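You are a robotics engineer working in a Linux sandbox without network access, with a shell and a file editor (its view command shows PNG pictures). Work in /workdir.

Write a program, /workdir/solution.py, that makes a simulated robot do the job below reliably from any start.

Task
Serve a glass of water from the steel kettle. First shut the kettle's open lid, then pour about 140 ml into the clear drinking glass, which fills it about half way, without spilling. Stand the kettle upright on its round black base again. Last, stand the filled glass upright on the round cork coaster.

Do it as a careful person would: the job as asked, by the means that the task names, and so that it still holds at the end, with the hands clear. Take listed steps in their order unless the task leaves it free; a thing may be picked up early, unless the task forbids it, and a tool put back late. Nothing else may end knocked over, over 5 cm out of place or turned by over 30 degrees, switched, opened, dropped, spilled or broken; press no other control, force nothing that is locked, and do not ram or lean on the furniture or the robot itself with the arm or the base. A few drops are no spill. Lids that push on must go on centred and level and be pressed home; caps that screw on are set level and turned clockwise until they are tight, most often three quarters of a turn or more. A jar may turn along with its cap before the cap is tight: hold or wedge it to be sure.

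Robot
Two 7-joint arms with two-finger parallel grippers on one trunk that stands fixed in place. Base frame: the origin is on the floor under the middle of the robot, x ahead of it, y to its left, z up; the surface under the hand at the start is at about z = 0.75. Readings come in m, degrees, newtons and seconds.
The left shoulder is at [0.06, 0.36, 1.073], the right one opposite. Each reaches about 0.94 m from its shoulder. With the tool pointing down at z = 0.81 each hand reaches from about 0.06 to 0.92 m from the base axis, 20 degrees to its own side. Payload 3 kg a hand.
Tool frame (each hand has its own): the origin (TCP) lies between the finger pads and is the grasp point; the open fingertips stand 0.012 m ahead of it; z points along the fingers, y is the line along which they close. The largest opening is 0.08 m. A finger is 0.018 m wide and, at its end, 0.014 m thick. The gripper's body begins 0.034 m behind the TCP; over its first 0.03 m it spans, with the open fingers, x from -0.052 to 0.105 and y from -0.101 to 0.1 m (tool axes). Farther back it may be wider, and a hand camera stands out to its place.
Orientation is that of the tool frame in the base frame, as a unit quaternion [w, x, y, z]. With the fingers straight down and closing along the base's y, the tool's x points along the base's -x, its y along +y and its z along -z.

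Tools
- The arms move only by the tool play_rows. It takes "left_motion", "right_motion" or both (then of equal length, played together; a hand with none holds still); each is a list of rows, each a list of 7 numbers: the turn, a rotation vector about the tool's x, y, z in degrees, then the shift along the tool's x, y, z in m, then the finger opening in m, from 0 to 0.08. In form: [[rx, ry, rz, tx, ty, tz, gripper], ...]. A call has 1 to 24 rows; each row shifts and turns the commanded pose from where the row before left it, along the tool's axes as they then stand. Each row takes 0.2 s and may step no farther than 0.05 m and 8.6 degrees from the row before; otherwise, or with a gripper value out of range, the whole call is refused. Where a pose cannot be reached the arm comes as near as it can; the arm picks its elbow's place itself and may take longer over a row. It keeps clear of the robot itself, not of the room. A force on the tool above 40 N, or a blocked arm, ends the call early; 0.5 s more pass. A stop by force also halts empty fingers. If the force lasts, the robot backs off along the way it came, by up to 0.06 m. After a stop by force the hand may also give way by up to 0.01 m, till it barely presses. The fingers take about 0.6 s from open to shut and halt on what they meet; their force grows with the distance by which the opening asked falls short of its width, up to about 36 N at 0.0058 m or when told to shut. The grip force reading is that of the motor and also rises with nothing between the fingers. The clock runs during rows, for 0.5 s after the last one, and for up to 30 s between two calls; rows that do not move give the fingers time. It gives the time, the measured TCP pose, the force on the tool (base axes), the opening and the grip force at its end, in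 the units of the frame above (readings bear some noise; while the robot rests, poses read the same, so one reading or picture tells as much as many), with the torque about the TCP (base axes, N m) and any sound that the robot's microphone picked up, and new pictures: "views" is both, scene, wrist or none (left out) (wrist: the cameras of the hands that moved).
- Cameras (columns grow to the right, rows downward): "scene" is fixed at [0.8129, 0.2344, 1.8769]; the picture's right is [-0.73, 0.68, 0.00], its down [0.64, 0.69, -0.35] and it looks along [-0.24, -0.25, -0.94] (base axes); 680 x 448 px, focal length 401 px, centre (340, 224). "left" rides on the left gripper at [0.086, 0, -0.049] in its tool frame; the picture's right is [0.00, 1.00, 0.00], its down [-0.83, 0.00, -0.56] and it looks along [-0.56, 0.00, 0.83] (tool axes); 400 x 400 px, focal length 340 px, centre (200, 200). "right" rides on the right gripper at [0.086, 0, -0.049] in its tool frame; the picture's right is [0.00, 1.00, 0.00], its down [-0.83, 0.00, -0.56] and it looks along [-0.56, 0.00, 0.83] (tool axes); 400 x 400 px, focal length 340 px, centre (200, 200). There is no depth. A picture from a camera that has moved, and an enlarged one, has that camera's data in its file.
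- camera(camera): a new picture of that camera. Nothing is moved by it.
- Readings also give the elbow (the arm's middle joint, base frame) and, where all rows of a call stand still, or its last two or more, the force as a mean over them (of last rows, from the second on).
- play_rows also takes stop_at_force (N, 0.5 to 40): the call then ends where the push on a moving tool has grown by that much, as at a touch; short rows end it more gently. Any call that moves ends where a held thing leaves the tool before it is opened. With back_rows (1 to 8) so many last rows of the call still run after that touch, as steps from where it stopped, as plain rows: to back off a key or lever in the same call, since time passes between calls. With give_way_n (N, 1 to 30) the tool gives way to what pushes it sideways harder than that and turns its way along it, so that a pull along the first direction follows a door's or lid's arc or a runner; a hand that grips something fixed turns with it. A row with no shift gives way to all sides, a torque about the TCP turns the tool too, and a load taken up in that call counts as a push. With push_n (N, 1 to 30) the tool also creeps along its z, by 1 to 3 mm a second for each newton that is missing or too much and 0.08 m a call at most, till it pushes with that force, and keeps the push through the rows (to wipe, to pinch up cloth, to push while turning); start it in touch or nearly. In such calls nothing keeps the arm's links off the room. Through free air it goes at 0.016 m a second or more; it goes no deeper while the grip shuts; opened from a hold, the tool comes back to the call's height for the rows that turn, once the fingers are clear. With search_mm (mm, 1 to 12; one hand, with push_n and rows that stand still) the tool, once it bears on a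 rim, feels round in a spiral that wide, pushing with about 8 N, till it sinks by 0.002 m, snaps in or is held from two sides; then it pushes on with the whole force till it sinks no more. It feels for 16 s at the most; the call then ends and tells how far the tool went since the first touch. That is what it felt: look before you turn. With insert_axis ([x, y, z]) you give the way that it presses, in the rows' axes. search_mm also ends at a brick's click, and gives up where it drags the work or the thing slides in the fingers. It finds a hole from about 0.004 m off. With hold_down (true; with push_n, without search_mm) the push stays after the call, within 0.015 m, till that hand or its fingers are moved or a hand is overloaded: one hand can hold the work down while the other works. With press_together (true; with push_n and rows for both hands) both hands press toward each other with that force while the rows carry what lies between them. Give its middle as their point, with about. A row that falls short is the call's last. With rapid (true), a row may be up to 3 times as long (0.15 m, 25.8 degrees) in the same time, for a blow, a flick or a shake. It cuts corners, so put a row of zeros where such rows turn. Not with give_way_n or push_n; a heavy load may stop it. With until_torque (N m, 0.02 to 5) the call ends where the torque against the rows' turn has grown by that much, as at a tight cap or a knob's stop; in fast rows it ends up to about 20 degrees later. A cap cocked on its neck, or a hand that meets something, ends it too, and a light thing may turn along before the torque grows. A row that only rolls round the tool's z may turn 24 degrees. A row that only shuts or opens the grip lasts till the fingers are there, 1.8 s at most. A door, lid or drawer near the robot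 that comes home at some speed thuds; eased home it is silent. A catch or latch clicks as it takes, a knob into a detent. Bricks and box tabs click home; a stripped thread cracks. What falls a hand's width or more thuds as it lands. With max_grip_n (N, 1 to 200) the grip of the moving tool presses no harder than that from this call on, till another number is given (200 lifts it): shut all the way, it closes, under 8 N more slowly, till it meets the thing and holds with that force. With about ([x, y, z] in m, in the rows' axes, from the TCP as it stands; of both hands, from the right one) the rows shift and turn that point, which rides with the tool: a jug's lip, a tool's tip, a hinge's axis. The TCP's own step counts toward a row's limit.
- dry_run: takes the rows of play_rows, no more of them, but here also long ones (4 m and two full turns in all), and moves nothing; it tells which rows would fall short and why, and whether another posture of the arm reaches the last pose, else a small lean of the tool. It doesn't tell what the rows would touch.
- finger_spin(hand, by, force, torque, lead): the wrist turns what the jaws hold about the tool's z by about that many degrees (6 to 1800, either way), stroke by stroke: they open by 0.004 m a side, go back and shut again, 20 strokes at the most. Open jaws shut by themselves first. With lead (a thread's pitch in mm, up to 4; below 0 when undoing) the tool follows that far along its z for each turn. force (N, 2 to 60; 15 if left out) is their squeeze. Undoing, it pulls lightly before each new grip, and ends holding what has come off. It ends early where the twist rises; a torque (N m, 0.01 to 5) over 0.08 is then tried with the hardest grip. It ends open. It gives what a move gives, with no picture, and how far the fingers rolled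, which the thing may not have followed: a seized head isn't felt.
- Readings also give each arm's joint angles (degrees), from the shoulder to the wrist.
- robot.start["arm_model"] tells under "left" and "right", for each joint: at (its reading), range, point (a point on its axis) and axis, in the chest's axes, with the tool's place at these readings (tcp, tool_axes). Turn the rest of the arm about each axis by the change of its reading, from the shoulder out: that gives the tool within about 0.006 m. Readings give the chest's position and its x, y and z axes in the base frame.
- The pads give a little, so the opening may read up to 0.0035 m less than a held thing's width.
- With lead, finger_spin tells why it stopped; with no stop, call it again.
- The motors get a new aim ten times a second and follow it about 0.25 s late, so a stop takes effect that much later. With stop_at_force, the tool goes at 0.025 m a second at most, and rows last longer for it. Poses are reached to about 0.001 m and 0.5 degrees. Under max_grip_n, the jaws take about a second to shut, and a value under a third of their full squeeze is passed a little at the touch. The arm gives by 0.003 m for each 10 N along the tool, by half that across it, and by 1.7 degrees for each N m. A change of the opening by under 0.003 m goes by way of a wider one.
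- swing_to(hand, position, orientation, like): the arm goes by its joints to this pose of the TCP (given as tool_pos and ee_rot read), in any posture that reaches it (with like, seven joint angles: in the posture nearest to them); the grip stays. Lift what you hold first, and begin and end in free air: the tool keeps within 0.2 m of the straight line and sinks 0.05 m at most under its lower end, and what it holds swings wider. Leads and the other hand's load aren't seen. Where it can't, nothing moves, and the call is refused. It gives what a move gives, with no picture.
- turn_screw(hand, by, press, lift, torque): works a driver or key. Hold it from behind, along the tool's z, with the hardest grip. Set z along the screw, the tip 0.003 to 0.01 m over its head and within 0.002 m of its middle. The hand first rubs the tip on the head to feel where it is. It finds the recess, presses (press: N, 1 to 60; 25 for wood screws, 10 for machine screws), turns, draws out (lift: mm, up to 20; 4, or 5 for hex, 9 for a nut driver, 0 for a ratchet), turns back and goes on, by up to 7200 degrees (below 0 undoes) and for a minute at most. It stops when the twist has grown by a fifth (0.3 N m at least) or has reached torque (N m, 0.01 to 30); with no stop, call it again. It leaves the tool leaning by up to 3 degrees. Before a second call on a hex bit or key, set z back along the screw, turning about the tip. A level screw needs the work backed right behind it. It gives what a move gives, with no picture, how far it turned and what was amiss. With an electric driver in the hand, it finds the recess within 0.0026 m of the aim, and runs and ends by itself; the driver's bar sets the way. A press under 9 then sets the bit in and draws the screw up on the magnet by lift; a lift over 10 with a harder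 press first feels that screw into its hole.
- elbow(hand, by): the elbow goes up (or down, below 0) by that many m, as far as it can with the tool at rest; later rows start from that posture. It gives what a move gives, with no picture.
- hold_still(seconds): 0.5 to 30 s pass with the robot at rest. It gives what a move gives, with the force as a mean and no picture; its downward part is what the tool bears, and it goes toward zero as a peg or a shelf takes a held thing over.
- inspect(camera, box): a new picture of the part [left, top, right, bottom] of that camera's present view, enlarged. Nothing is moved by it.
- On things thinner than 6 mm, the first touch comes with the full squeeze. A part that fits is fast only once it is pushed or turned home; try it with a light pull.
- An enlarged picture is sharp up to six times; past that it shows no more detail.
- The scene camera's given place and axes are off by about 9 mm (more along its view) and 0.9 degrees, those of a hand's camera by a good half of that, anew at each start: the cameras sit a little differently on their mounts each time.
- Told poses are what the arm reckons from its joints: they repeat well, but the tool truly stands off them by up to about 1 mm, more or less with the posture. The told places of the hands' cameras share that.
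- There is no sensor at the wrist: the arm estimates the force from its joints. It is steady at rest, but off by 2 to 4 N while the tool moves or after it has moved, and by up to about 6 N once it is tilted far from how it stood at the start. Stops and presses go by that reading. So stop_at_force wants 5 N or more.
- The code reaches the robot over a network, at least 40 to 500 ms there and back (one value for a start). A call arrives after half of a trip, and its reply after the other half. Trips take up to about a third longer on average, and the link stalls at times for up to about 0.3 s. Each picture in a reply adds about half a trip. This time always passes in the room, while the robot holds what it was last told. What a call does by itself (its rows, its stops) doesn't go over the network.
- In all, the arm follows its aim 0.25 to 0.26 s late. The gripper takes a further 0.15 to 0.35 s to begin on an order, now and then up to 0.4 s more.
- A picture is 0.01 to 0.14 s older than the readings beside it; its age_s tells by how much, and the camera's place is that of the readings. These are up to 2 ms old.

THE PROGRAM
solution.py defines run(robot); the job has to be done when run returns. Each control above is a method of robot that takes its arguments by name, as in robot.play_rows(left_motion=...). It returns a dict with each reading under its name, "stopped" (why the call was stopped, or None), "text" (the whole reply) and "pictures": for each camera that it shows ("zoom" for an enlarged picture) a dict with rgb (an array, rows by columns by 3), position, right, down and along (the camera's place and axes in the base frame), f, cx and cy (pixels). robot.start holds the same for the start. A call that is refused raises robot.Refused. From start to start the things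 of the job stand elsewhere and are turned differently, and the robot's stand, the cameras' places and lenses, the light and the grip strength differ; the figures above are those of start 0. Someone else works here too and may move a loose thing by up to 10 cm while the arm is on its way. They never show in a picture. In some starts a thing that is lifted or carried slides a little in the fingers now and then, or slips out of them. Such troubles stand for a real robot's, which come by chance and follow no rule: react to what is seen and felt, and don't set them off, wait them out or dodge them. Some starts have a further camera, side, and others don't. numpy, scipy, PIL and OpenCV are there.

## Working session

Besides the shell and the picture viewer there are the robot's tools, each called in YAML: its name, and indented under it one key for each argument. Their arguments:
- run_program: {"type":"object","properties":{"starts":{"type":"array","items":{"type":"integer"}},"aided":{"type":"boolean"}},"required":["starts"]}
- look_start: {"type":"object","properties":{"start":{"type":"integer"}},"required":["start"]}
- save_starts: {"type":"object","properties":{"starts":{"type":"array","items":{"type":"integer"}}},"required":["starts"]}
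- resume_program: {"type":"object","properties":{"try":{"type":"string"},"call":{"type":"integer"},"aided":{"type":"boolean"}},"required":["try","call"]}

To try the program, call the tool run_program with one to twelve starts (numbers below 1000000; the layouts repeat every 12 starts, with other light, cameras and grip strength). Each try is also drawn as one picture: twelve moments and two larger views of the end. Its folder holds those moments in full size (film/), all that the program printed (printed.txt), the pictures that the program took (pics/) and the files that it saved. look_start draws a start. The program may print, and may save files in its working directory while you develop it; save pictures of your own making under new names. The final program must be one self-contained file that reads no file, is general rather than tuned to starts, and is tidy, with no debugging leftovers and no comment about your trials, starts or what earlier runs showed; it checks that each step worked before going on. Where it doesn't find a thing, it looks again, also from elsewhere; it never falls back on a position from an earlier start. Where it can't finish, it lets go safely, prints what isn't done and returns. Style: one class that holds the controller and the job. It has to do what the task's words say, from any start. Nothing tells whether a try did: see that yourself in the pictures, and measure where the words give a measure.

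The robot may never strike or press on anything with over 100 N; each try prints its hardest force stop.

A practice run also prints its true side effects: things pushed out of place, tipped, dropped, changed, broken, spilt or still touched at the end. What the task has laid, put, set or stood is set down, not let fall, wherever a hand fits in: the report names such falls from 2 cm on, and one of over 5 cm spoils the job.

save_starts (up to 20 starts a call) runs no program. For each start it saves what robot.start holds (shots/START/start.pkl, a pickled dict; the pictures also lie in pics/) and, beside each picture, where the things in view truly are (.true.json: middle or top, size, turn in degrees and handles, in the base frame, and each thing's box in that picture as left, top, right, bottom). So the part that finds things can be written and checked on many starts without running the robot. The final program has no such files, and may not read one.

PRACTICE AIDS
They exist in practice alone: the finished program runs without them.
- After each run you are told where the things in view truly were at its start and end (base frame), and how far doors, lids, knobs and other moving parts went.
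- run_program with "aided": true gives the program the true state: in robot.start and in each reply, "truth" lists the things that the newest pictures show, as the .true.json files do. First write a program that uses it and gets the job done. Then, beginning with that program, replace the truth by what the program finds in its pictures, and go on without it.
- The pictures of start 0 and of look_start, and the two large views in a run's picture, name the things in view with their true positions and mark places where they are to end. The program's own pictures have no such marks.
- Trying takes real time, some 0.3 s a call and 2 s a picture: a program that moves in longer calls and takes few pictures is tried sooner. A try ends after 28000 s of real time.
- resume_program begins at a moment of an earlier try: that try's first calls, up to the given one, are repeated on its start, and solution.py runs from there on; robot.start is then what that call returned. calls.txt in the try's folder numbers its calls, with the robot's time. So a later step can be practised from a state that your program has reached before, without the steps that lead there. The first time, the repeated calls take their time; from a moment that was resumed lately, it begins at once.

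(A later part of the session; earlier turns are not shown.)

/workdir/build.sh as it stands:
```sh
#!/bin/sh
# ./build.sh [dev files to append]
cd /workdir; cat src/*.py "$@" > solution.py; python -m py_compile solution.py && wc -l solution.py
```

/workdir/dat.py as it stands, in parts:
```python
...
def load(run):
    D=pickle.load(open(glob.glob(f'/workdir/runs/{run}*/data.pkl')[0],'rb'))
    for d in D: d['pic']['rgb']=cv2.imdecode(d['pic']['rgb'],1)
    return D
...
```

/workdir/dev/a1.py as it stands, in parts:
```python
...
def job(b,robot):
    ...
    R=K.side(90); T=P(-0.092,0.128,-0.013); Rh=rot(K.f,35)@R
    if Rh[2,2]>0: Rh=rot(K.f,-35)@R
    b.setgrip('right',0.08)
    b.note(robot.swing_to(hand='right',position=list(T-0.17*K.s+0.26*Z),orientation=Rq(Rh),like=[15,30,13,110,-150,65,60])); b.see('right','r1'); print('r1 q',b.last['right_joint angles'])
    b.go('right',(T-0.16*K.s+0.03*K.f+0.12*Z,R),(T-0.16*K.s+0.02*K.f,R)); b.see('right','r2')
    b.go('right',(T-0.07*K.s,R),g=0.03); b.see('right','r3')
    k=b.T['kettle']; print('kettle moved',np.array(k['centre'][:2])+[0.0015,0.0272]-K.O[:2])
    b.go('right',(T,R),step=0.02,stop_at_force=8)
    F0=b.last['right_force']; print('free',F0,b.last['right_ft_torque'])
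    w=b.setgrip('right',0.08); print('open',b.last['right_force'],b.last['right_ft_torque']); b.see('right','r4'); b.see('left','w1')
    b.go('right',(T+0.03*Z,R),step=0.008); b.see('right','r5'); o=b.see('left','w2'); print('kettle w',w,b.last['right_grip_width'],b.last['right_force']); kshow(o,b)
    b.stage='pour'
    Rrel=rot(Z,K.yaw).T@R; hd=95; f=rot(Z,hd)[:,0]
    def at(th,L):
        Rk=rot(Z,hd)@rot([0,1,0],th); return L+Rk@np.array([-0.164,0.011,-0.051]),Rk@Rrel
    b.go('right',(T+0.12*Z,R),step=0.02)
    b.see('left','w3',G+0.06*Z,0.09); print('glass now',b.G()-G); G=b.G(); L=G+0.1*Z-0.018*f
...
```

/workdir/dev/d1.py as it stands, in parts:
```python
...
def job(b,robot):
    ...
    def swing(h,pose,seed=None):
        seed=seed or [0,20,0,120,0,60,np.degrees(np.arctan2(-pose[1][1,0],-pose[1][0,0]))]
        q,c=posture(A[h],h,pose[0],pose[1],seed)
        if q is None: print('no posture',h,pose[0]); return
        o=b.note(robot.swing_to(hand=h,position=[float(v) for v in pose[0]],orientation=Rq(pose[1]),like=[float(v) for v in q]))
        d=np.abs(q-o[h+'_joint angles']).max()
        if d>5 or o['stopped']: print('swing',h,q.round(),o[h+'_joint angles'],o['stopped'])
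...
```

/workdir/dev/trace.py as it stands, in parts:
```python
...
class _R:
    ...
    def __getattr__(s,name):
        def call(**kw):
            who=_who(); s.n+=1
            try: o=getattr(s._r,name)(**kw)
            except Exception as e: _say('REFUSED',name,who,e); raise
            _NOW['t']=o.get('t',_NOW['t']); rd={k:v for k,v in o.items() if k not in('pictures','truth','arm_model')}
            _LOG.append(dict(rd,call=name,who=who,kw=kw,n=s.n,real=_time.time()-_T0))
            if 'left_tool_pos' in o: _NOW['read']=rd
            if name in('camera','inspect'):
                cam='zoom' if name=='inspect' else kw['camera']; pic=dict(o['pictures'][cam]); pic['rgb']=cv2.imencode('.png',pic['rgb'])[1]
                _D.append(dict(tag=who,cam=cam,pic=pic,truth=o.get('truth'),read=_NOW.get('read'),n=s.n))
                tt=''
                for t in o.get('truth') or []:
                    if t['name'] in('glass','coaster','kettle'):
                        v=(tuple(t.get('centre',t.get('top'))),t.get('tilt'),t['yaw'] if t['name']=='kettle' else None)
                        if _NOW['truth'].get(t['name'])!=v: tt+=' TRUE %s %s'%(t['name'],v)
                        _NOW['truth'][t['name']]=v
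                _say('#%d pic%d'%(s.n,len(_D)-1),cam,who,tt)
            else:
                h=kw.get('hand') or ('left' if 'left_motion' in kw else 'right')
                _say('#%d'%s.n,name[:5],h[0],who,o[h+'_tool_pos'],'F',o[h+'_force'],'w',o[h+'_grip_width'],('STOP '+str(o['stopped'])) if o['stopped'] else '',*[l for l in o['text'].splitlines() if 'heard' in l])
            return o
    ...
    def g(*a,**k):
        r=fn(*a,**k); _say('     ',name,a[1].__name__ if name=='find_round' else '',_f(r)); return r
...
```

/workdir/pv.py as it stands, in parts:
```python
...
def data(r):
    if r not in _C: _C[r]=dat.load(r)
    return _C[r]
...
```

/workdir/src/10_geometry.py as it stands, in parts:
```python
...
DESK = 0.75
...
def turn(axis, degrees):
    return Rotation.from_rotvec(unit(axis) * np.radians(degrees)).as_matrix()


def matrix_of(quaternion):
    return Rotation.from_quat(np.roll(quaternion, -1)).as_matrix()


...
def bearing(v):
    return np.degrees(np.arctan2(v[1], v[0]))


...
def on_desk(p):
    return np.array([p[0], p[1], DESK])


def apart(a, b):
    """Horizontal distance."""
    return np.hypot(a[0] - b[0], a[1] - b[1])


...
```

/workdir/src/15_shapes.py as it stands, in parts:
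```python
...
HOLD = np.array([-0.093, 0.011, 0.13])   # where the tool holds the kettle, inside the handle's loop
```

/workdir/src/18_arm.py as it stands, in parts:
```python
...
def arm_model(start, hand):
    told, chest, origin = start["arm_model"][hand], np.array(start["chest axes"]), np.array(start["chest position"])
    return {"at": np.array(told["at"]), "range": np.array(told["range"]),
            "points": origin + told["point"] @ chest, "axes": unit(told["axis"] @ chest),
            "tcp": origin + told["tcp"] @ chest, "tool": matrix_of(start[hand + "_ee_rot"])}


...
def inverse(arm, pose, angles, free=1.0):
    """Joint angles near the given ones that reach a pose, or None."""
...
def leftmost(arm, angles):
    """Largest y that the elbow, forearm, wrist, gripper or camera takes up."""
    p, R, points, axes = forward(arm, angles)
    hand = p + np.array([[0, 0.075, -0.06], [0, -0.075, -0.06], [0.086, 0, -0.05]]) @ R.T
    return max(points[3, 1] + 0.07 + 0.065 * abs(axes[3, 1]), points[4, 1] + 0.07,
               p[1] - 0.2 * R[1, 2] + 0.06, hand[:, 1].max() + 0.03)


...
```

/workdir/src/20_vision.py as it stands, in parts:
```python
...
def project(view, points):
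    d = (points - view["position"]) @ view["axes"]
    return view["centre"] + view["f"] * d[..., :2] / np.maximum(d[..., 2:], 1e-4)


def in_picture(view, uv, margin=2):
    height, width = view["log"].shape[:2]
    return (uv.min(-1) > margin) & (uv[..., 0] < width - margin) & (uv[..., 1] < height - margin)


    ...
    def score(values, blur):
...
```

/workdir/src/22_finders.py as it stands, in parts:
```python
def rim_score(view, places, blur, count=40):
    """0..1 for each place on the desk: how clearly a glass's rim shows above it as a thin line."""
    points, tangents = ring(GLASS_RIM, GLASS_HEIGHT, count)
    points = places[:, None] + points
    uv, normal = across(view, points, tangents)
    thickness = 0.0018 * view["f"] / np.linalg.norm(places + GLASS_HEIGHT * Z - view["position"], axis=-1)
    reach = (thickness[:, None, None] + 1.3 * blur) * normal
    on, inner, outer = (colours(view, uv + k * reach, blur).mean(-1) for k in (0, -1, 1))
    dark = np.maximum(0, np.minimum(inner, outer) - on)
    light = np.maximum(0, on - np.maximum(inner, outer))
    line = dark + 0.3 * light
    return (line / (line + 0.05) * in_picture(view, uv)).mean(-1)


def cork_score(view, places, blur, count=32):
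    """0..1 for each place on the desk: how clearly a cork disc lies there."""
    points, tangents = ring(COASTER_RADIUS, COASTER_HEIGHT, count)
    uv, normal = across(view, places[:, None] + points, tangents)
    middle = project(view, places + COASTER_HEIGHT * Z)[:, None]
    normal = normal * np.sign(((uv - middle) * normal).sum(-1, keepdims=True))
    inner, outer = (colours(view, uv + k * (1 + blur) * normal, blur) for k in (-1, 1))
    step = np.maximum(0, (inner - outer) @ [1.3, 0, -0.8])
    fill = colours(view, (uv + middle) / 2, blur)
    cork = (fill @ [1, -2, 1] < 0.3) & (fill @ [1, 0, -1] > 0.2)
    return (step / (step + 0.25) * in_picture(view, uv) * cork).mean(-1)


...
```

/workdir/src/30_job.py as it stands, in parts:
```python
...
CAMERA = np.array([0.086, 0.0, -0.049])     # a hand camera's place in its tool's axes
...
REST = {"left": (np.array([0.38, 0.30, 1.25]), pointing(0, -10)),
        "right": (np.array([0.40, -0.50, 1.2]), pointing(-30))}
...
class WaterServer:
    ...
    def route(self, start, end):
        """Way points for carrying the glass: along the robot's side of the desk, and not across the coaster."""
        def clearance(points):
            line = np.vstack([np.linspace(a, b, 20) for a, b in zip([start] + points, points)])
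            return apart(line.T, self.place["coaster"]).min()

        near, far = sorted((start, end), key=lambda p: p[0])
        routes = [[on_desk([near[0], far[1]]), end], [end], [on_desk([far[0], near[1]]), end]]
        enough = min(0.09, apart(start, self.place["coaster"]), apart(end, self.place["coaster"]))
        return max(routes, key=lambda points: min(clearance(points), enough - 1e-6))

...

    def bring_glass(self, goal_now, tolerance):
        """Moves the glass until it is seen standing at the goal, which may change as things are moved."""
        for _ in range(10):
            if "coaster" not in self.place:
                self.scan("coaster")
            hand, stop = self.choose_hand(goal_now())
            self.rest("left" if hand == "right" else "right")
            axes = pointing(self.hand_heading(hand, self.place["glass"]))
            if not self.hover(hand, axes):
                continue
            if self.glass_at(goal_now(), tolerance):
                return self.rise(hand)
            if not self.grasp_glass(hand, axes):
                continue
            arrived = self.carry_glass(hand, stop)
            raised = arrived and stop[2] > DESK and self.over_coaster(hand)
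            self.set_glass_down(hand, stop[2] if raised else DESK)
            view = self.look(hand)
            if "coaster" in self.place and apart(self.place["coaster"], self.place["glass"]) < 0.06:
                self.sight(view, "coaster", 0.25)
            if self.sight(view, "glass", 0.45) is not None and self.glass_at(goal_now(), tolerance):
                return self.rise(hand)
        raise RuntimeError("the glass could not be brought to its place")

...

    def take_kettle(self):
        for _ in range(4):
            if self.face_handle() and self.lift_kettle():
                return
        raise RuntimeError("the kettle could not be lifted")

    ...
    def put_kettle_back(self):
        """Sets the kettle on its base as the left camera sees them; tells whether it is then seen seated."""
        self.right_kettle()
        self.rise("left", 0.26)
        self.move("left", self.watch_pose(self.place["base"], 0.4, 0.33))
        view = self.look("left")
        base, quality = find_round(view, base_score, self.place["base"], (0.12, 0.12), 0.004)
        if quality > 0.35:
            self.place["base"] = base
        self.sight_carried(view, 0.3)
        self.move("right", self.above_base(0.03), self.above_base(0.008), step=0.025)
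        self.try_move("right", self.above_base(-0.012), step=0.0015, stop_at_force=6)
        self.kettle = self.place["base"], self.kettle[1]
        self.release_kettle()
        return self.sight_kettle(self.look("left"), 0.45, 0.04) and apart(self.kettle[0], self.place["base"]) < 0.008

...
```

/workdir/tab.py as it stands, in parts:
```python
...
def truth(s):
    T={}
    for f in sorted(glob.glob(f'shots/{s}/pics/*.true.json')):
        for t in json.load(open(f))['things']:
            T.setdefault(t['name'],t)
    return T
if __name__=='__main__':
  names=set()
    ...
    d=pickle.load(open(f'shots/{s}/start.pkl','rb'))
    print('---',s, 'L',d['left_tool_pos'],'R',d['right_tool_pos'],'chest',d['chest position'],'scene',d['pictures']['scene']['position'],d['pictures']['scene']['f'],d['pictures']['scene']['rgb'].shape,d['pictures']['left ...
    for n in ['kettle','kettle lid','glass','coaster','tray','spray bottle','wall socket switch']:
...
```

```bash
cd /workdir && wc -l src/* dev/trace.py && cat > mock.py <<'EOF'
"""Kinematic stand-in with truthful finders: checks the controller's logic only."""
import pickle,sys,glob,numpy as np,os
G={}
for f in sorted(glob.glob('/workdir/src/*.py')): exec(compile(open(f).read(),f,'exec'),G)
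globals().update(G)
from tab import truth
class Refused(Exception): pass
class Fake:
    Refused=Refused
    def __init__(s,n,events=()):
        s.start=pickle.load(open(f'/workdir/shots/{n}/start.pkl','rb')); T=truth(n); s.events=dict(events)
        xy=lambda t:on_desk(t.get('centre',t.get('top')))
        s.glass,s.coaster=xy(T['glass']),xy(T['coaster']); s.base=xy(T['kettle'])+[0.0015,0.0272,0]; s.k=(s.base.copy(),turn(Z,87)); s.lid=80; s.ml=0
        s.P={h:(np.array(s.start[h+'_tool_pos']),matrix_of(s.start[h+'_ee_rot'])) for h in REST}; s.w={h:0.08 for h in REST}
        s.A={h:arm_model(s.start,h) for h in REST}; s.q={h:s.A[h]['at'] for h in REST}; s.gh=None; s.kh=None; s.t=0; s.tk=0; s.calls=0; s.pics=0; s.ext=-1; s.log=[]
    def fire(s,e):
        if e in s.events: s.events.pop(e)(s); s.log.append('event '+e); return True
    def reply(s,stopped=None,text=''):
        o={'t':s.t,'stopped':stopped,'text':text}; s.calls+=1
        for h in REST:
            o[h+'_tool_pos']=s.P[h][0].tolist(); o[h+'_ee_rot']=np.roll(Rotation.from_matrix(s.P[h][1]).as_quat(),1).tolist(); o[h+'_grip_width']=s.w[h]; o[h+'_joint angles']=list(s.q[h])
            o[h+'_force']=[0,0,-10 if h=='right' and s.kh and s.k[0][2]>DESK+0.003 else 0]; o[h+'_ft_torque']=[0,0,0]
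        return o
    def play_rows(s,left_motion=None,right_motion=None,stop_at_force=None,**kw):
        h='left' if left_motion else 'right'; rows=left_motion or right_motion; assert len(rows)<=24; text=''; s.t+=0.8; s.tk+=0.8*bool(s.kh)
        for r in rows:
            assert np.linalg.norm(r[:3])<=8.6 and np.linalg.norm(r[3:6])<=0.05 and 0<=r[6]<=0.08
            p,R=s.P[h]; p,R=p+R@r[3:6],R@Rotation.from_rotvec(r[:3],degrees=True).as_matrix(); s.t+=0.2; s.tk+=0.2*bool(s.kh)
            q=inverse(s.A[h],(p,R),s.q[h])
            if q is None: s.log.append(f'unreachable {h} {p.round(3)}'); continue
            s.q[h]=q; s.P[h]=p,R; s.w[h]=r[6]
            if h=='left': s.ext=max(s.ext,leftmost(s.A[h],q)-s.base[1]-0.515)
            if np.linalg.norm(p-s.glass-0.05*Z)<0.16: s.fire('near glass')
            if s.gh==h and np.linalg.norm(p-s.coaster)<0.14: s.fire('near coaster')
            if h=='left' and np.linalg.norm(p-s.k[0]-0.25*Z)<0.04 and s.lid: s.lid=0; text='heard: click'
            if np.linalg.norm(p-s.glass-0.071*Z)<0.008 and r[6]<0.07 and not s.gh: s.gh=h; s.go=s.glass-p
            if s.gh==h:
                if r[6]>0.07: s.gh=None; s.glass[2]=DESK+0.006*(apart(s.glass,s.coaster)<0.05)
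                else:
                    s.w[h]=0.075; d=apart(s.glass,p+s.go); s.glass=p+s.go
                    if d>0.01 and s.fire('carry full' if s.ml else 'carry'): s.gh=None; s.glass[2]=DESK; s.w[h]=0; return s.reply('dropped')
            if h=='right':
                if not s.kh and r[6]>0.05 and np.linalg.norm(p-s.k[0]-s.k[1]@HOLD)<0.008 and not s.fire('miss handle'): s.kh=(R.T@(s.k[0]-p),R.T@s.k[1])
                if s.kh and r[6]<0.03: s.kh=None; s.k=(on_desk(s.k[0]),s.k[1])
                if s.kh:
                    s.k=(p+R@s.kh[0],R@s.kh[1]); tilt=np.degrees(np.arccos(min(1,s.k[1][2,2])))
                    if tilt>10: s.fire('tilting')
                    if s.ml>40: s.fire('pouring')
                    s.ml=max(s.ml,s.ml+0.3*(17*(tilt-71.5)-s.ml))
                    if stop_at_force and s.k[0][2]<DESK-0.001: return s.reply('force')
        return s.reply(None,text)
    def swing_to(s,hand,position,orientation,like):
        if hand=='left': s.ext=max([s.ext]+[leftmost(s.A[hand],q)-s.base[1]-0.515 for q in np.linspace(s.q[hand],like,12)])
        s.t+=1+abs(np.array(like)-s.q[hand]).max()/40
        s.P[hand]=np.array(position),matrix_of(orientation); s.q[hand]=np.array(like); return s.reply()
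    def camera(s,camera):
        p,R=s.P[camera]; s.pics+=1; s.t+=0.5; s.tk+=0.5*bool(s.kh)
        return {'pictures':{camera:dict(rgb=np.zeros((400,400,3),np.uint8),position=p+R@CAMERA,right=R@Y,down=R@[-.83,0,-.56],along=R@[-.56,0,.83],f=340,cx=200,cy=200)}}
    def inspect(s,camera,box): return {'pictures':{'zoom':s.camera(camera)['pictures'][camera]}}
def go(n,events=(),verbose=False):
    r=Fake(n,events)
    def vis(v,p): return in_picture(v,project(v,p),25)
    def fr(v,score,near,half,step):
        p,h={'rim_score':(r.glass,0.09),'cork_score':(r.coaster,0),'base_score':(r.base,0)}[score.__name__]
        ok=vis(v,p+h*Z) or (score.__name__=='rim_score' and vis(v,p+0.04*Z) and np.linalg.norm(v['position']-p)<0.24)
        return (np.array([*p[:2],near[2]]),0.7) if ok and (abs(p-near)[:2]<half).all() else (near,0.1)
    G.update(find_round=fr,find_kettle=lambda v,near,half,hs:(on_desk(r.k[0]),bearing(r.k[1][:,0]),0.65),refine_kettle=lambda *a:(on_desk(r.k[0]),bearing(r.k[1][:,0]),0.5),
        refine_held=lambda *a:(*r.k,0.4),finger_fit=lambda *a:((np.zeros(3),np.eye(3)),0.4),find_side_wall=lambda v:r.base[1]+0.515,lid_angle=lambda *a:r.lid,
        water_gained=lambda *a:r.ml,aim_at_glass=lambda v,g:(v['axes'],0.6 if apart(g,r.glass)<0.01 else 0.3),side_score=lambda v,g,b:np.array([0.6 if apart(g[0],r.glass)<0.01 else 0.2]))
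    G['run'](r)
    print('   start',n,'t %.0f kettle t %.0f calls %d pics %d'%(r.t,r.tk,r.calls,r.pics),'ml %.0f glass off %.3f kettle off %.3f wall margin %.3f'%(r.ml,apart(r.glass,r.coaster),apart(r.k[0],r.base),-r.ext),r.log[:5])
def shift(name,d): return lambda s:setattr(s,name,getattr(s,name)+[*d,0])
if __name__=='__main__':
    for n in range(12): go(n)
    print('--- events')
    none=lambda s:None
    for n,e in((0,{'near glass':shift('glass',(0.03,0.08))}),(7,{'near coaster':shift('coaster',(0.05,-0.08))}),(3,{'near coaster':shift('coaster',(-0.03,0.09))}),(4,{'carry':none,'carry full':none}),(5,{'tilting':shift('glass',(-0.05,0.03))}),(6,{'pouring':shift('glass',(-0.05,-0.03))}),(2,{'miss handle':none})): go(n,e)
EOF
sed -n 1,20p tab.py; time python mock.py
```

```text
   85 src/10_geometry.py
   24 src/15_shapes.py
   64 src/18_arm.py
   90 src/20_vision.py
   44 src/22_finders.py
   51 src/23_glass.py
  120 src/24_kettle.py
  577 src/30_job.py
   58 dev/trace.py
 1113 total
import json,glob,pickle,sys
import numpy as np
def truth(s):
    T={}
    for f in sorted(glob.glob(f'shots/{s}/pics/*.true.json')):
        for t in json.load(open(f))['things']:
            T.setdefault(t['name'],t)
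    return T
if __name__=='__main__':
  names=set()
  for s in sorted(int(x.split('/')[1]) for x in glob.glob('shots/*')):
    T=truth(s); names|=set(T)
    d=pickle.load(open(f'shots/{s}/start.pkl','rb'))
    print('---',s, 'L',d['left_tool_pos'],'R',d['right_tool_pos'],'chest',d['chest position'],'scene',d['pictures']['scene']['position'],d['pictures']['scene']['f'],d['pictures']['scene']['rgb'].shape,d['pictures']['left']['f'],d['pictures']['left']['rgb'].shape, 'side' in d['pictures'])
    for n in ['kettle','kettle lid','glass','coaster','tray','spray bottle','wall socket switch']:
        if n in T:
            print('  ',n,{k:v for k,v in T[n].items() if k not in('name','box','moves','shut_open')})
  print(names)
Served about 137 ml.
   start 0 t 176 kettle t 49 calls 86 pics 43 ml 137 glass off 0.000 kettle off 0.000 wall margin 0.082 ['unreachable left [0.35  0.245 0.841]']
Served about 137 ml.
   start 1 t 172 kettle t 49 calls 85 pics 42 ml 137 glass off 0.000 kettle off 0.000 wall margin 0.030 []
Served about 137 ml.
   start 2 t 169 kettle t 49 calls 83 pics 41 ml 137 glass off 0.000 kettle off 0.000 wall margin 0.076 []
Served about 137 ml.
   start 3 t 172 kettle t 49 calls 84 pics 41 ml 137 glass off 0.000 kettle off 0.000 wall margin 0.033 []
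Served about 137 ml.
   start 4 t 177 kettle t 49 calls 86 pics 43 ml 137 glass off 0.000 kettle off 0.000 wall margin 0.058 []
Served about 137 ml.
   start 5 t 179 kettle t 49 calls 86 pics 43 ml 137 glass off 0.000 kettle off 0.000 wall margin 0.058 []
Served about 137 ml.
   start 6 t 179 kettle t 49 calls 86 pics 43 ml 137 glass off 0.000 kettle off 0.000 wall margin 0.055 []
Served about 137 ml.
   start 7 t 178 kettle t 49 calls 86 pics 43 ml 137 glass off 0.000 kettle off 0.000 wall margin 0.059 []
Served about 137 ml.
   start 8 t 175 kettle t 49 calls 86 pics 43 ml 137 glass off 0.000 kettle off 0.000 wall margin 0.059 []
Served about 137 ml.
   start 9 t 168 kettle t 49 calls 84 pics 41 ml 137 glass off 0.000 kettle off 0.000 wall margin 0.053 []
Served about 137 ml.
   start 10 t 168 kettle t 49 calls 84 pics 41 ml 137 glass off 0.000 kettle off 0.000 wall margin 0.049 []
Served about 137 ml.
   start 11 t 172 kettle t 49 calls 84 pics 41 ml 137 glass off 0.000 kettle off 0.000 wall margin 0.048 []
--- events
Served about 137 ml.
   start 0 t 186 kettle t 49 calls 89 pics 45 ml 137 glass off 0.000 kettle off 0.000 wall margin 0.068 ['event near glass', 'unreachable left [0.35  0.245 0.841]']
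Served about 137 ml.
   start 7 t 210 kettle t 49 calls 104 pics 50 ml 137 glass off 0.000 kettle off 0.000 wall margin 0.059 ['event near coaster', 'unreachable left [ 0.475 -0.341  0.841]', 'unreachable left [ 0.475 -0.341  0.841]', 'unreachable left [ 0.475 -0.341  0.841]', 'unreachable left [ 0.475 -0.341  0.841]']
Served about 137 ml.
   start 3 t 202 kettle t 49 calls 99 pics 47 ml 137 glass off 0.007 kettle off 0.000 wall margin 0.034 ['event near coaster']
Served about 137 ml.
   start 4 t 211 kettle t 49 calls 108 pics 51 ml 137 glass off 0.000 kettle off 0.000 wall margin 0.058 ['event carry', 'event carry full']
Served about 137 ml.
   start 5 t 238 kettle t 68 calls 112 pics 53 ml 137 glass off 0.000 kettle off 0.000 wall margin 0.055 ['event tilting']
Served about 139 ml.
   start 6 t 279 kettle t 93 calls 134 pics 67 ml 139 glass off 0.000 kettle off 0.000 wall margin 0.055 ['event pouring']
Served about 137 ml.
   start 2 t 169 kettle t 49 calls 83 pics 41 ml 137 glass off 0.000 kettle off 0.000 wall margin 0.076 ['event miss handle']
real	0m12.838s
user	0m12.414s
sys	0m0.588s
```

```bash
cd /workdir && python - <<'EOF'
s=open('src/30_job.py').read()
s=s.replace("routes = [[on_desk([near[0], far[1]]), end], [end],","routes = [[on_desk([max(near[0], min(far[0], 0.46)), far[1]]), end], [end],")
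open('src/30_job.py','w').write(s)
EOF
python mock.py | grep start | cut -c1-150 | head -3; ./build.sh dev/trace.py
```

```text
   start 0 t 175 kettle t 49 calls 86 pics 43 ml 137 glass off 0.000 kettle off 0.000 wall margin 0.082 []
   start 1 t 172 kettle t 49 calls 85 pics 42 ml 137 glass off 0.000 kettle off 0.000 wall margin 0.030 []
   start 2 t 169 kettle t 49 calls 83 pics 41 ml 137 glass off 0.000 kettle off 0.000 wall margin 0.076 []
1113 solution.py
```

run_program:
  starts: [9,1]
  aided: true

```text
start 9: the program ran to its end; ended at 100 s after 71 calls; force stops 0; side effects: none; picture: runs/016_start9/film.png
truly, at the start (base frame, m): kettle lid middle [0.832, 0.001, 0.996], turned to 79.9 degrees (shut 0.0, open 80.0); kettle middle [0.832, 0.008, 0.858], turned -93.0 degrees; glass middle [0.712, 0.269, 0.8], turned -56.0 degrees; coaster top [0.348, 0.093, 0.756], turned 0.0 degrees; spray trigger middle [0.686, -0.23, 0.917], turned to -0.0 degrees (shut 0.0, open 20.0); kettle switch middle [0.828, -0.066, 0.947], turned to 0.0 degrees (shut 0.0, open 14.0); spray bottle middle [0.665, -0.236, 0.853], turned -165.0 degrees; coiled cord middle [0.773, 0.491, 1.014]; red cloth middle [0.682, -0.131, 0.761], its own corners [[0.625, -0.186, 0.756], [0.609, -0.174, 0.757], [0.744, -0.171, 0.759], [0.758, -0.164, 0.756]], 43% lying open; tray middle [0.71, -0.167, 0.759], turned -93.0 degrees
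truly, at the end (base frame, m): kettle lid middle [0.834, 0.035, 0.942], turned to -0.0 degrees (shut 0.0, open 80.0); kettle middle [0.832, 0.008, 0.858], turned -93.0 degrees; glass middle [0.647, 0.196, 0.8], turned -56.0 degrees; coaster top [0.348, 0.093, 0.756], turned 0.0 degrees
truly, parts that move: kettle lid turns from 0 (shut) to 80 (open) degrees: 79.9 at the start, -0 to 79.9 on the way, -0 at the end; spray trigger turns from 0 (shut) to 20 (open) degrees: -0 at the start, -0 to -0 on the way, -0 at the end; kettle switch turns from 0 (shut) to 14 (open) degrees: 0 at the start, 0 to 0 on the way, 0 at the end; kettle socket switch turns from 0 (shut) to 14 (open) degrees: 14 at the start, 14 to 14 on the way, 14 at the end; left desk drawer slides from 0 (shut) to 350 (open) mm: 0 at the start, 0 to 0 on the way, 0 at the end
Stopped: the kettle could not be lifted
Not done: pour the water, stand the kettle on its base, stand the glass on the coaster.
t 99.8 real 151

start 1: the program ran to its end; ended at 163 s after 105 calls; force stops 0; side effects: none; picture: runs/016_start1/film.png
truly, at the start (base frame, m): kettle lid middle [0.882, 0.001, 0.996], turned to 79.9 degrees (shut 0.0, open 80.0); kettle middle [0.882, 0.008, 0.858], turned -93.0 degrees; glass middle [0.576, -0.026, 0.8], turned 12.0 degrees; coaster top [0.399, 0.196, 0.756], turned -74.0 degrees; wall socket switch middle [0.469, 0.541, 1.076], turned to 0.0 degrees (shut 0.0, open 14.0); spray trigger middle [0.736, -0.23, 0.917], turned to -0.0 degrees (shut 0.0, open 20.0); coaster middle [0.399, 0.196, 0.753], turned -74.0 degrees; coiled cord middle [0.823, 0.491, 1.014]; kettle switch middle [0.878, -0.066, 0.947], turned to 0.0 degrees (shut 0.0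, open 14.0)
truly, at the end (base frame, m): kettle lid middle [0.888, 0.037, 0.942], turned to -0.0 degrees (shut 0.0, open 80.0); kettle middle [0.888, 0.01, 0.858], turned -90.0 degrees; glass middle [0.691, 0.194, 0.8], turned 12.0 degrees; coaster top [0.399, 0.196, 0.756], turned -74.0 degrees
truly, parts that move: kettle lid turns from 0 (shut) to 80 (open) degrees: 79.9 at the start, -0 to 79.9 on the way, -0 at the end; wall socket switch turns from 0 (shut) to 14 (open) degrees: 0 at the start, 0 to 0 on the way, 0 at the end; spray trigger turns from 0 (shut) to 20 (open) degrees: -0 at the start, -0 to -0 on the way, -0 at the end; kettle switch turns from 0 (shut) to 14 (open) degrees: 0 at the start, 0 to 0 on the way, 0 at the end; kettle socket switch turns from 0 (shut) to 14 (open) degrees: 14 at the start, 14 to 14 on the way, 14 at the end; left desk drawer slides from 0 (shut) to 350 (open) mm: 0 at the start, 0 to 0 on the way, 0 at the end; middle desk drawer slides from 0 (shut) to 350 (open) mm: 0 at the start, 0 to 0 on the way, 0 at the end
Stopped: the kettle could not be lifted
Not done: pour the water, stand the kettle on its base, stand the glass on the coaster.
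t 163.0 real 269
```

```bash
cd /workdir; cut -c1-190 runs/016_start9/trace.txt | sed 's/bring_glass/bg/; s/take_kettle/tk/'
```

```text
   1.4 #1 swing l calibrate/swing [0.3801, 0.3001, 1.2504] F [0.9, -0.2, -0.6] w 0.08 
   3.5 #2 play_ l calibrate/grip [0.3802, 0.3002, 1.2503] F [1.1, -0.4, -0.6] w 0.0 
   3.5 #3 pic0 left calibrate  TRUE kettle ((0.832, 0.008, 0.858), 0, -93.0) TRUE glass ((0.712, 0.269, 0.8), 0, None) TRUE coaster ((0.348, 0.093, 0.756), None, None)
   5.1 #4 play_ l calibrate/grip [0.3802, 0.3002, 1.2503] F [0.8, -0.3, -0.9] w 0.04 
   5.1 #5 pic1 left calibrate 
   5.1       finger_fit  (([ 0.0017  0.0004 -0.0008] ypr[ 0.1  0.  -0.1]) 0.441)
   7.4 #6 play_ l calibrate/grip [0.3802, 0.3002, 1.2503] F [1.2, -0.2, -1.1] w 0.08 
   9.1 #7 swing r calibrate/swing [0.3798, -0.1502, 1.2499] F [0.2, 1.2, 0.7] w 0.08 
  10.9 #8 play_ r calibrate/grip [0.38, -0.1502, 1.2499] F [0.4, 1.1, 1.0] w 0.0 
  10.9 #9 pic2 right calibrate 
  12.6 #10 play_ r calibrate/grip [0.38, -0.1502, 1.2499] F [0.5, 1.2, 1.3] w 0.04 
  12.6 #11 pic3 right calibrate 
  12.6       finger_fit  (([-0.0043  0.0049  0.0085] ypr[ 0.1 -0.  -0.2]) 0.451)
  14.8 #12 play_ r calibrate/grip [0.38, -0.1503, 1.2499] F [0.5, 0.9, 1.1] w 0.08 
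  17.1 #13 swing r calibrate/rest/swing [0.4, -0.5004, 1.2002] F [-1.2, 0.9, -1.4] w 0.08 
  17.1 #14 pic4 left calibrate 
  17.1       find_side_wall  0.550
  18.6 #15 swing l shut_lid/scan_for_kettle/swing [0.52, 0.25, 1.2495] F [-2.3, -2.9, -1.9] w 0.08 
  18.6 #16 pic5 left shut_lid/scan_for_kettle 
  18.6       find_kettle  ([0.8398 0.0342 0.75  ] 86.367 0.643)
  21.6 #17 swing l shut_lid/look_at_lid/swing [0.6741, 0.0447, 1.1179] F [-0.5, -1.5, -1.2] w 0.08 
  21.6 #18 pic6 left shut_lid/look_at_lid 
  21.6       find_kettle  ([0.8363 0.0359 0.75  ] 87.048 0.624)
  21.6       lid_angle  75
  24.6 #19 play_ l shut_lid/push_lid [0.8324, -0.0391, 1.0315] F [-1.5, -2.0, -1.2] w 0.0 
  27.8 #20 play_ l shut_lid/push_lid [0.8377, 0.0622, 0.9837] F [-1.2, -4.7, 0.6] w 0.0  heard: click
  28.7 #21 play_ l shut_lid/push_lid [0.8371, 0.0611, 0.9889] F [-2.7, -4.8, -1.9] w 0.0 
  30.1 #22 play_ l shut_lid/push_lid [0.7854, 0.0388, 1.091] F [-3.0, -3.8, -1.0] w 0.0 
  31.8 #23 play_ l shut_lid/push_lid/grip [0.7857, 0.039, 1.0908] F [-2.6, -4.0, -1.4] w 0.08 
  33.7 #24 swing l shut_lid/look_at_lid/swing [0.6695, 0.0449, 1.118] F [1.2, -2.7, -2.2] w 0.08 
  33.7 #25 pic7 left shut_lid/look_at_lid 
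  33.7       find_kettle  ([0.8369 0.0358 0.75  ] 87.013 0.626)
  33.7       lid_angle  0
  36.9 #26 swing l scan/swing [0.3802, 0.3002, 1.2498] F [0.2, -1.2, -0.9] w 0.08 
  36.9 #27 pic8 left scan 
  36.9       find_round rim_score ([0.717  0.2704 0.75  ] 0.728)
  36.9       find_round cork_score ([0.3522 0.0929 0.75  ] 0.651)
  39.8 #28 swing l bg/hover/swing [0.6369, 0.2697, 1.0098] F [-2.0, -0.6, -1.1] w 0.08 
  39.8 #29 pic9 left bg/hover  TRUE coaster ((0.348, 0.093, 0.753), 0, None)
  39.8       find_round rim_score ([0.7133 0.2697 0.75  ] 0.911)
  41.3 #30 play_ l bg/hover [0.6685, 0.2702, 0.9306] F [-0.4, -1.8, -1.2] w 0.08 
  41.3 #31 pic10 left bg/hover  TRUE coaster ((0.348, 0.093, 0.756), None, None) TRUE coaster ((0.348, 0.093, 0.753), 0, None)
  41.3       find_round rim_score ([0.7133 0.2698 0.75  ] 0.818)
  42.8 #32 play_ l bg/hover [0.6687, 0.2691, 0.8752] F [-2.8, -1.1, -0.7] w 0.08 
  42.8 #33 pic11 left bg/hover  TRUE coaster ((0.348, 0.093, 0.756), None, None) TRUE coaster ((0.348, 0.093, 0.753), 0, None)
  42.8       find_round rim_score ([0.7124 0.2697 0.75  ] 0.643)
  44.6 #34 play_ l bg/grasp_glass [0.6676, 0.2704, 0.8208] F [-1.0, -1.7, -1.0] w 0.08 
  46.4 #35 play_ l bg/grasp_glass [0.7118, 0.2699, 0.8203] F [-1.2, -0.4, -1.4] w 0.08 
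  48.0 #36 play_ l bg/grasp_glass/grip [0.7119, 0.2695, 0.8202] F [-2.0, -1.0, -0.9] w 0.0751 
  49.3 #37 play_ l bg/carry_glass [0.7122, 0.2702, 0.8351] F [-0.6, -2.7, -2.3] w 0.0751 
  50.8 #38 play_ l bg/carry_glass [0.647, 0.2684, 0.8358] F [0.1, -1.4, -3.6] w 0.0751 
  52.2 #39 play_ l bg/carry_glass [0.6465, 0.1956, 0.8348] F [-1.1, -1.2, -4.2] w 0.0751 
  54.7 #40 play_ l bg/set_glass_down [0.6472, 0.1966, 0.8204] F [-2.4, -3.2, -2.9] w 0.0751 STOP stopped in row 8 (left hand): the force on the tool changed by as much as was asked;
  56.1 #41 play_ l bg/set_glass_down/release_glass/grip [0.6473, 0.1966, 0.8205] F [-2.8, -2.4, -0.6] w 0.08 
  58.0 #42 play_ l bg/set_glass_down/release_glass [0.6014, 0.1966, 0.82] F [1.1, -1.5, -0.7] w 0.08 
  59.2 #43 play_ l bg/set_glass_down/release_glass/rise [0.6022, 0.1969, 0.9403] F [-2.1, -3.1, 0.1] w 0.08 
  59.2 #44 pic12 left bg  TRUE glass ((0.647, 0.196, 0.8), 0, None) TRUE coaster ((0.348, 0.093, 0.756), None, None) TRUE coaster ((0.348, 0.093, 0.753), 0, None)
  59.2       find_round rim_score ([0.6484 0.1972 0.75  ] 0.874)
  60.4 #45 play_ l bg/rise [0.6018, 0.197, 0.9699] F [0.6, -1.7, -1.9] w 0.08 
  63.7 #46 swing l swing [0.5203, 0.3252, 1.0389] F [-2.1, -5.0, -0.7] w 0.08 
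  64.9 #47 play_ l  [0.5208, 0.3256, 0.9096] F [-0.6, -4.5, -0.8] w 0.08 
  65.9 #48 play_ r tk/face_handle/grip [0.3999, -0.4999, 1.2] F [-1.3, 0.0, -2.0] w 0.08 
  68.8 #49 swing r tk/face_handle/swing [0.6728, -0.0182, 1.0798] F [0.4, -2.8, -0.7] w 0.08 
  68.8 #50 pic13 right tk/face_handle  TRUE coaster ((0.348, 0.093, 0.756), None, None) TRUE coaster ((0.348, 0.093, 0.753), 0, None)
  68.8       find_kettle  ([0.8373 0.0363 0.75  ] 86.837 0.345)
  71.3 #51 play_ r tk/face_handle [0.6632, -0.0168, 0.9007] F [1.5, -1.9, 1.7] w 0.08 
  71.3 #52 pic14 right tk/face_handle  TRUE coaster ((0.348, 0.093, 0.756), None, None) TRUE coaster ((0.348, 0.093, 0.753), 0, None)
  73.6 #53 play_ r tk/face_handle [0.6742, -0.0161, 1.079] F [0.6, -2.5, -0.1] w 0.08 
  74.7 #54 play_ r tk/face_handle/grip [0.6743, -0.0164, 1.0791] F [0.8, -2.7, 0.1] w 0.08 
  74.7 #55 pic15 right tk/face_handle  TRUE coaster ((0.348, 0.093, 0.756), None, None) TRUE coaster ((0.348, 0.093, 0.753), 0, None)
  74.7       find_kettle  ([0.838  0.0371 0.75  ] 86.489 0.350)
  77.3 #56 play_ r tk/face_handle [0.663, -0.0144, 0.9003] F [0.3, -3.8, 3.3] w 0.08 
  77.3 #57 pic16 right tk/face_handle  TRUE coaster ((0.348, 0.093, 0.756), None, None) TRUE coaster ((0.348, 0.093, 0.753), 0, None)
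  79.6 #58 play_ r tk/face_handle [0.6745, -0.0158, 1.0794] F [0.6, -1.7, 1.4] w 0.08 
  80.6 #59 play_ r tk/face_handle/grip [0.6744, -0.0158, 1.0794] F [0.9, -2.3, 1.5] w 0.08 
  80.6 #60 pic17 right tk/face_handle  TRUE coaster ((0.348, 0.093, 0.756), None, None) TRUE coaster ((0.348, 0.093, 0.753), 0, None)
  80.6       find_kettle  ([0.837  0.0362 0.75  ] 86.755 0.344)
  83.5 #61 play_ r tk/face_handle [0.6633, -0.0169, 0.9005] F [2.7, -3.0, 0.9] w 0.08 
  83.5 #62 pic18 right tk/face_handle  TRUE coaster ((0.348, 0.093, 0.756), None, None) TRUE coaster ((0.348, 0.093, 0.753), 0, None)
  85.9 #63 play_ r tk/face_handle [0.6736, -0.0167, 1.0798] F [0.3, -1.7, -0.5] w 0.08 
  86.9 #64 play_ r tk/face_handle/grip [0.6736, -0.0166, 1.0794] F [1.2, -1.3, 1.0] w 0.08 
  86.9 #65 pic19 right tk/face_handle  TRUE coaster ((0.348, 0.093, 0.756), None, None) TRUE coaster ((0.348, 0.093, 0.753), 0, None)
  86.9       find_kettle  ([0.8377 0.0368 0.75  ] 86.506 0.357)
  89.7 #66 play_ r tk/face_handle [0.6635, -0.0148, 0.9004] F [2.3, -4.8, 2.1] w 0.08 
  89.7 #67 pic20 right tk/face_handle  TRUE coaster ((0.348, 0.093, 0.756), None, None) TRUE coaster ((0.348, 0.093, 0.753), 0, None)
  91.9 #68 play_ r tk/face_handle [0.6728, -0.0174, 1.0804] F [0.9, -0.3, 0.1] w 0.08 
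  94.7 #69 swing r let_go/rest/swing [0.3995, -0.5002, 1.2002] F [-0.9, 0.4, 0.2] w 0.08 
  96.5 #70 play_ l let_go/rest/rise [0.5213, 0.3253, 0.9698] F [-1.2, -2.9, -1.3] w 0.08 
  99.8 #71 swing l let_go/rest/swing [0.3805, 0.2997, 1.2503] F [1.9, -1.0, -1.1] w 0.08 
```

```bash
cd /workdir && grep -n -A200 -m1 'take_kettle' runs/016_start1/trace.txt | cut -c1-220 | sed 's/take_kettle/tk/' | head -48
```

```text
66:  69.6 #50 play_ r tk/face_handle/grip [0.3999, -0.4999, 1.2002] F [-0.1, 1.5, 0.2] w 0.08 
67-  72.9 #51 swing r tk/face_handle/swing [0.7167, -0.02, 1.0804] F [-1.9, -0.4, 0.0] w 0.08 
68-  72.9 #52 pic14 right tk/face_handle  TRUE coaster ((0.399, 0.196, 0.756), None, None) TRUE coaster ((0.399, 0.196, 0.753), 0, None)
69-  72.9       find_kettle  ([0.886  0.0326 0.75  ] 86.443 0.398)
70-  76.3 #53 play_ r tk/face_handle [0.7109, -0.0192, 0.8996] F [-1.6, -2.4, 0.5] w 0.08 
71-  76.3 #54 pic15 right tk/face_handle  TRUE coaster ((0.399, 0.196, 0.756), None, None) TRUE coaster ((0.399, 0.196, 0.753), 0, None)
72-  78.3 #55 play_ r tk/lift_kettle [0.8232, -0.0574, 0.881] F [-2.3, -2.3, 0.0] w 0.0204 
73-  81.4 #56 play_ r tk/lift_kettle [0.8689, -0.0602, 0.8822] F [-5.0, -1.8, 0.6] w 0.0204 
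74-  82.8 #57 play_ r tk/lift_kettle/grip [0.8697, -0.0602, 0.8802] F [-2.3, -1.7, -8.2] w 0.055 
75-  84.3 #58 play_ r tk/lift_kettle [0.8685, -0.0611, 0.8989] F [-2.1, -1.7, -9.5] w 0.0552 
76-  85.9 #59 play_ r tk/lift_kettle [0.8689, -0.06, 0.8824] F [-2.2, -2.2, -8.4] w 0.0552 
77-  87.3 #60 play_ r tk/lift_kettle/release_kettle/grip [0.8697, -0.0594, 0.8841] F [-1.2, -2.3, 1.8] w 0.0202 
78-  88.0 #61 play_ r tk/lift_kettle/release_kettle [0.8696, -0.0596, 0.8821] F [-1.7, -1.9, 1.0] w 0.0202 
79-  90.4 #62 play_ r tk/lift_kettle/release_kettle [0.8247, -0.0569, 0.8818] F [-1.5, -1.9, -0.3] w 0.0202 
80-  92.9 #63 play_ r tk/lift_kettle/release_kettle [0.72, -0.0203, 1.0803] F [-2.5, -1.9, 0.3] w 0.0202 
81-  94.4 #64 play_ r tk/face_handle/grip [0.72, -0.0204, 1.0805] F [-2.0, -1.8, 0.7] w 0.08 
82-  94.4 #65 pic16 right tk/face_handle  TRUE kettle ((0.886, 0.005, 0.858), 0, -94.0) TRUE coaster ((0.399, 0.196, 0.756), None, None) TRUE coaster ((0.399, 0.196, 0.753), 0, None)
83-  94.4       find_kettle  ([0.8896 0.0297 0.75  ] 85.731 0.399)
84-  96.9 #66 play_ r tk/face_handle [0.7156, -0.0208, 0.9002] F [-2.1, -2.2, 0.8] w 0.08 
85-  96.9 #67 pic17 right tk/face_handle  TRUE coaster ((0.399, 0.196, 0.756), None, None) TRUE coaster ((0.399, 0.196, 0.753), 0, None)
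86-  98.8 #68 play_ r tk/lift_kettle [0.8248, -0.0591, 0.8811] F [-1.5, -2.3, -0.2] w 0.02 
87- 102.3 #69 play_ r tk/lift_kettle [0.871, -0.0616, 0.8824] F [-2.0, -2.9, -0.2] w 0.02 STOP stopped in row 13 (right hand): the force on the tool changed by as much as was asked; the commanded pose now lies o
88- 103.7 #70 play_ r tk/lift_kettle/grip [0.8705, -0.0609, 0.8798] F [-2.4, -0.6, -7.3] w 0.0551 
89- 105.2 #71 play_ r tk/lift_kettle [0.8713, -0.0633, 0.8984] F [-2.5, -2.8, -9.9] w 0.0554 
90- 106.8 #72 play_ r tk/lift_kettle [0.8708, -0.0607, 0.8829] F [-2.3, -1.8, -8.7] w 0.0554 
91- 108.2 #73 play_ r tk/lift_kettle/release_kettle/grip [0.8711, -0.0608, 0.8849] F [-1.6, -2.8, 1.1] w 0.0204 
92- 108.9 #74 play_ r tk/lift_kettle/release_kettle [0.871, -0.0606, 0.8815] F [-2.0, -2.8, 1.1] w 0.0204 
93- 111.5 #75 play_ r tk/lift_kettle/release_kettle [0.8261, -0.0574, 0.8821] F [-2.2, -2.7, -0.4] w 0.0204 
94- 113.7 #76 play_ r tk/lift_kettle/release_kettle [0.724, -0.0206, 1.0797] F [-1.7, -1.0, 0.0] w 0.0204 
95- 115.2 #77 play_ r tk/face_handle/grip [0.724, -0.0209, 1.0799] F [-2.0, -1.2, 0.3] w 0.08 
96- 115.2 #78 pic18 right tk/face_handle  TRUE kettle ((0.887, 0.008, 0.858), 0, -93.0) TRUE coaster ((0.399, 0.196, 0.756), None, None) TRUE coaster ((0.399, 0.196, 0.753), 0, None)
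97- 115.2       find_kettle  ([0.8908 0.0327 0.75  ] 86.340 0.395)
98- 117.9 #79 play_ r tk/face_handle [0.7162, -0.0196, 0.9004] F [-1.2, -2.5, -0.4] w 0.08 
99- 117.9 #80 pic19 right tk/face_handle  TRUE coaster ((0.399, 0.196, 0.756), None, None) TRUE coaster ((0.399, 0.196, 0.753), 0, None)
100- 119.8 #81 play_ r tk/lift_kettle [0.8278, -0.0577, 0.8804] F [-2.1, -2.1, 1.1] w 0.02 
101- 123.1 #82 play_ r tk/lift_kettle [0.8729, -0.0602, 0.8827] F [-2.0, -2.1, 0.6] w 0.02 STOP stopped in row 12 (right hand): the force on the tool changed by as much as was asked; the commanded pose now lies 
102- 124.7 #83 play_ r tk/lift_kettle/grip [0.8724, -0.0605, 0.8801] F [-1.4, -1.5, -6.7] w 0.0547 
103- 126.2 #84 play_ r tk/lift_kettle [0.8732, -0.0609, 0.8983] F [-3.5, -2.1, -9.5] w 0.055 
104- 127.6 #85 play_ r tk/lift_kettle [0.8727, -0.0602, 0.8833] F [-1.8, -1.4, -9.0] w 0.055 
105- 129.0 #86 play_ r tk/lift_kettle/release_kettle/grip [0.8732, -0.0594, 0.8854] F [-2.8, -2.1, 1.6] w 0.02 
106- 129.8 #87 play_ r tk/lift_kettle/release_kettle [0.8729, -0.0598, 0.8818] F [-2.9, -2.9, 2.1] w 0.02 
107- 132.1 #88 play_ r tk/lift_kettle/release_kettle [0.8284, -0.0566, 0.882] F [-1.1, -1.7, 0.3] w 0.02 
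108- 134.3 #89 play_ r tk/lift_kettle/release_kettle [0.7249, -0.0208, 1.0788] F [-2.2, -1.0, -0.7] w 0.02 
109- 136.1 #90 play_ r tk/face_handle/grip [0.7248, -0.021, 1.0793] F [-3.4, -2.6, -0.1] w 0.08 
110- 136.1 #91 pic20 right tk/face_handle  TRUE kettle ((0.888, 0.009, 0.858), 0, -92.0) TRUE coaster ((0.399, 0.196, 0.756), None, None) TRUE coaster ((0.399, 0.196, 0.753), 0, None)
111- 136.1       find_kettle  ([0.8907 0.0333 0.75  ] 87.835 0.401)
112- 138.6 #92 play_ r tk/face_handle [0.7169, -0.0238, 0.9006] F [-2.6, -1.0, 0.3] w 0.08 
113- 138.6 #93 pic21 right tk/face_handle  TRUE coaster ((0.399, 0.196, 0.756), None, None) TRUE coaster ((0.399, 0.196, 0.753), 0, None)
```

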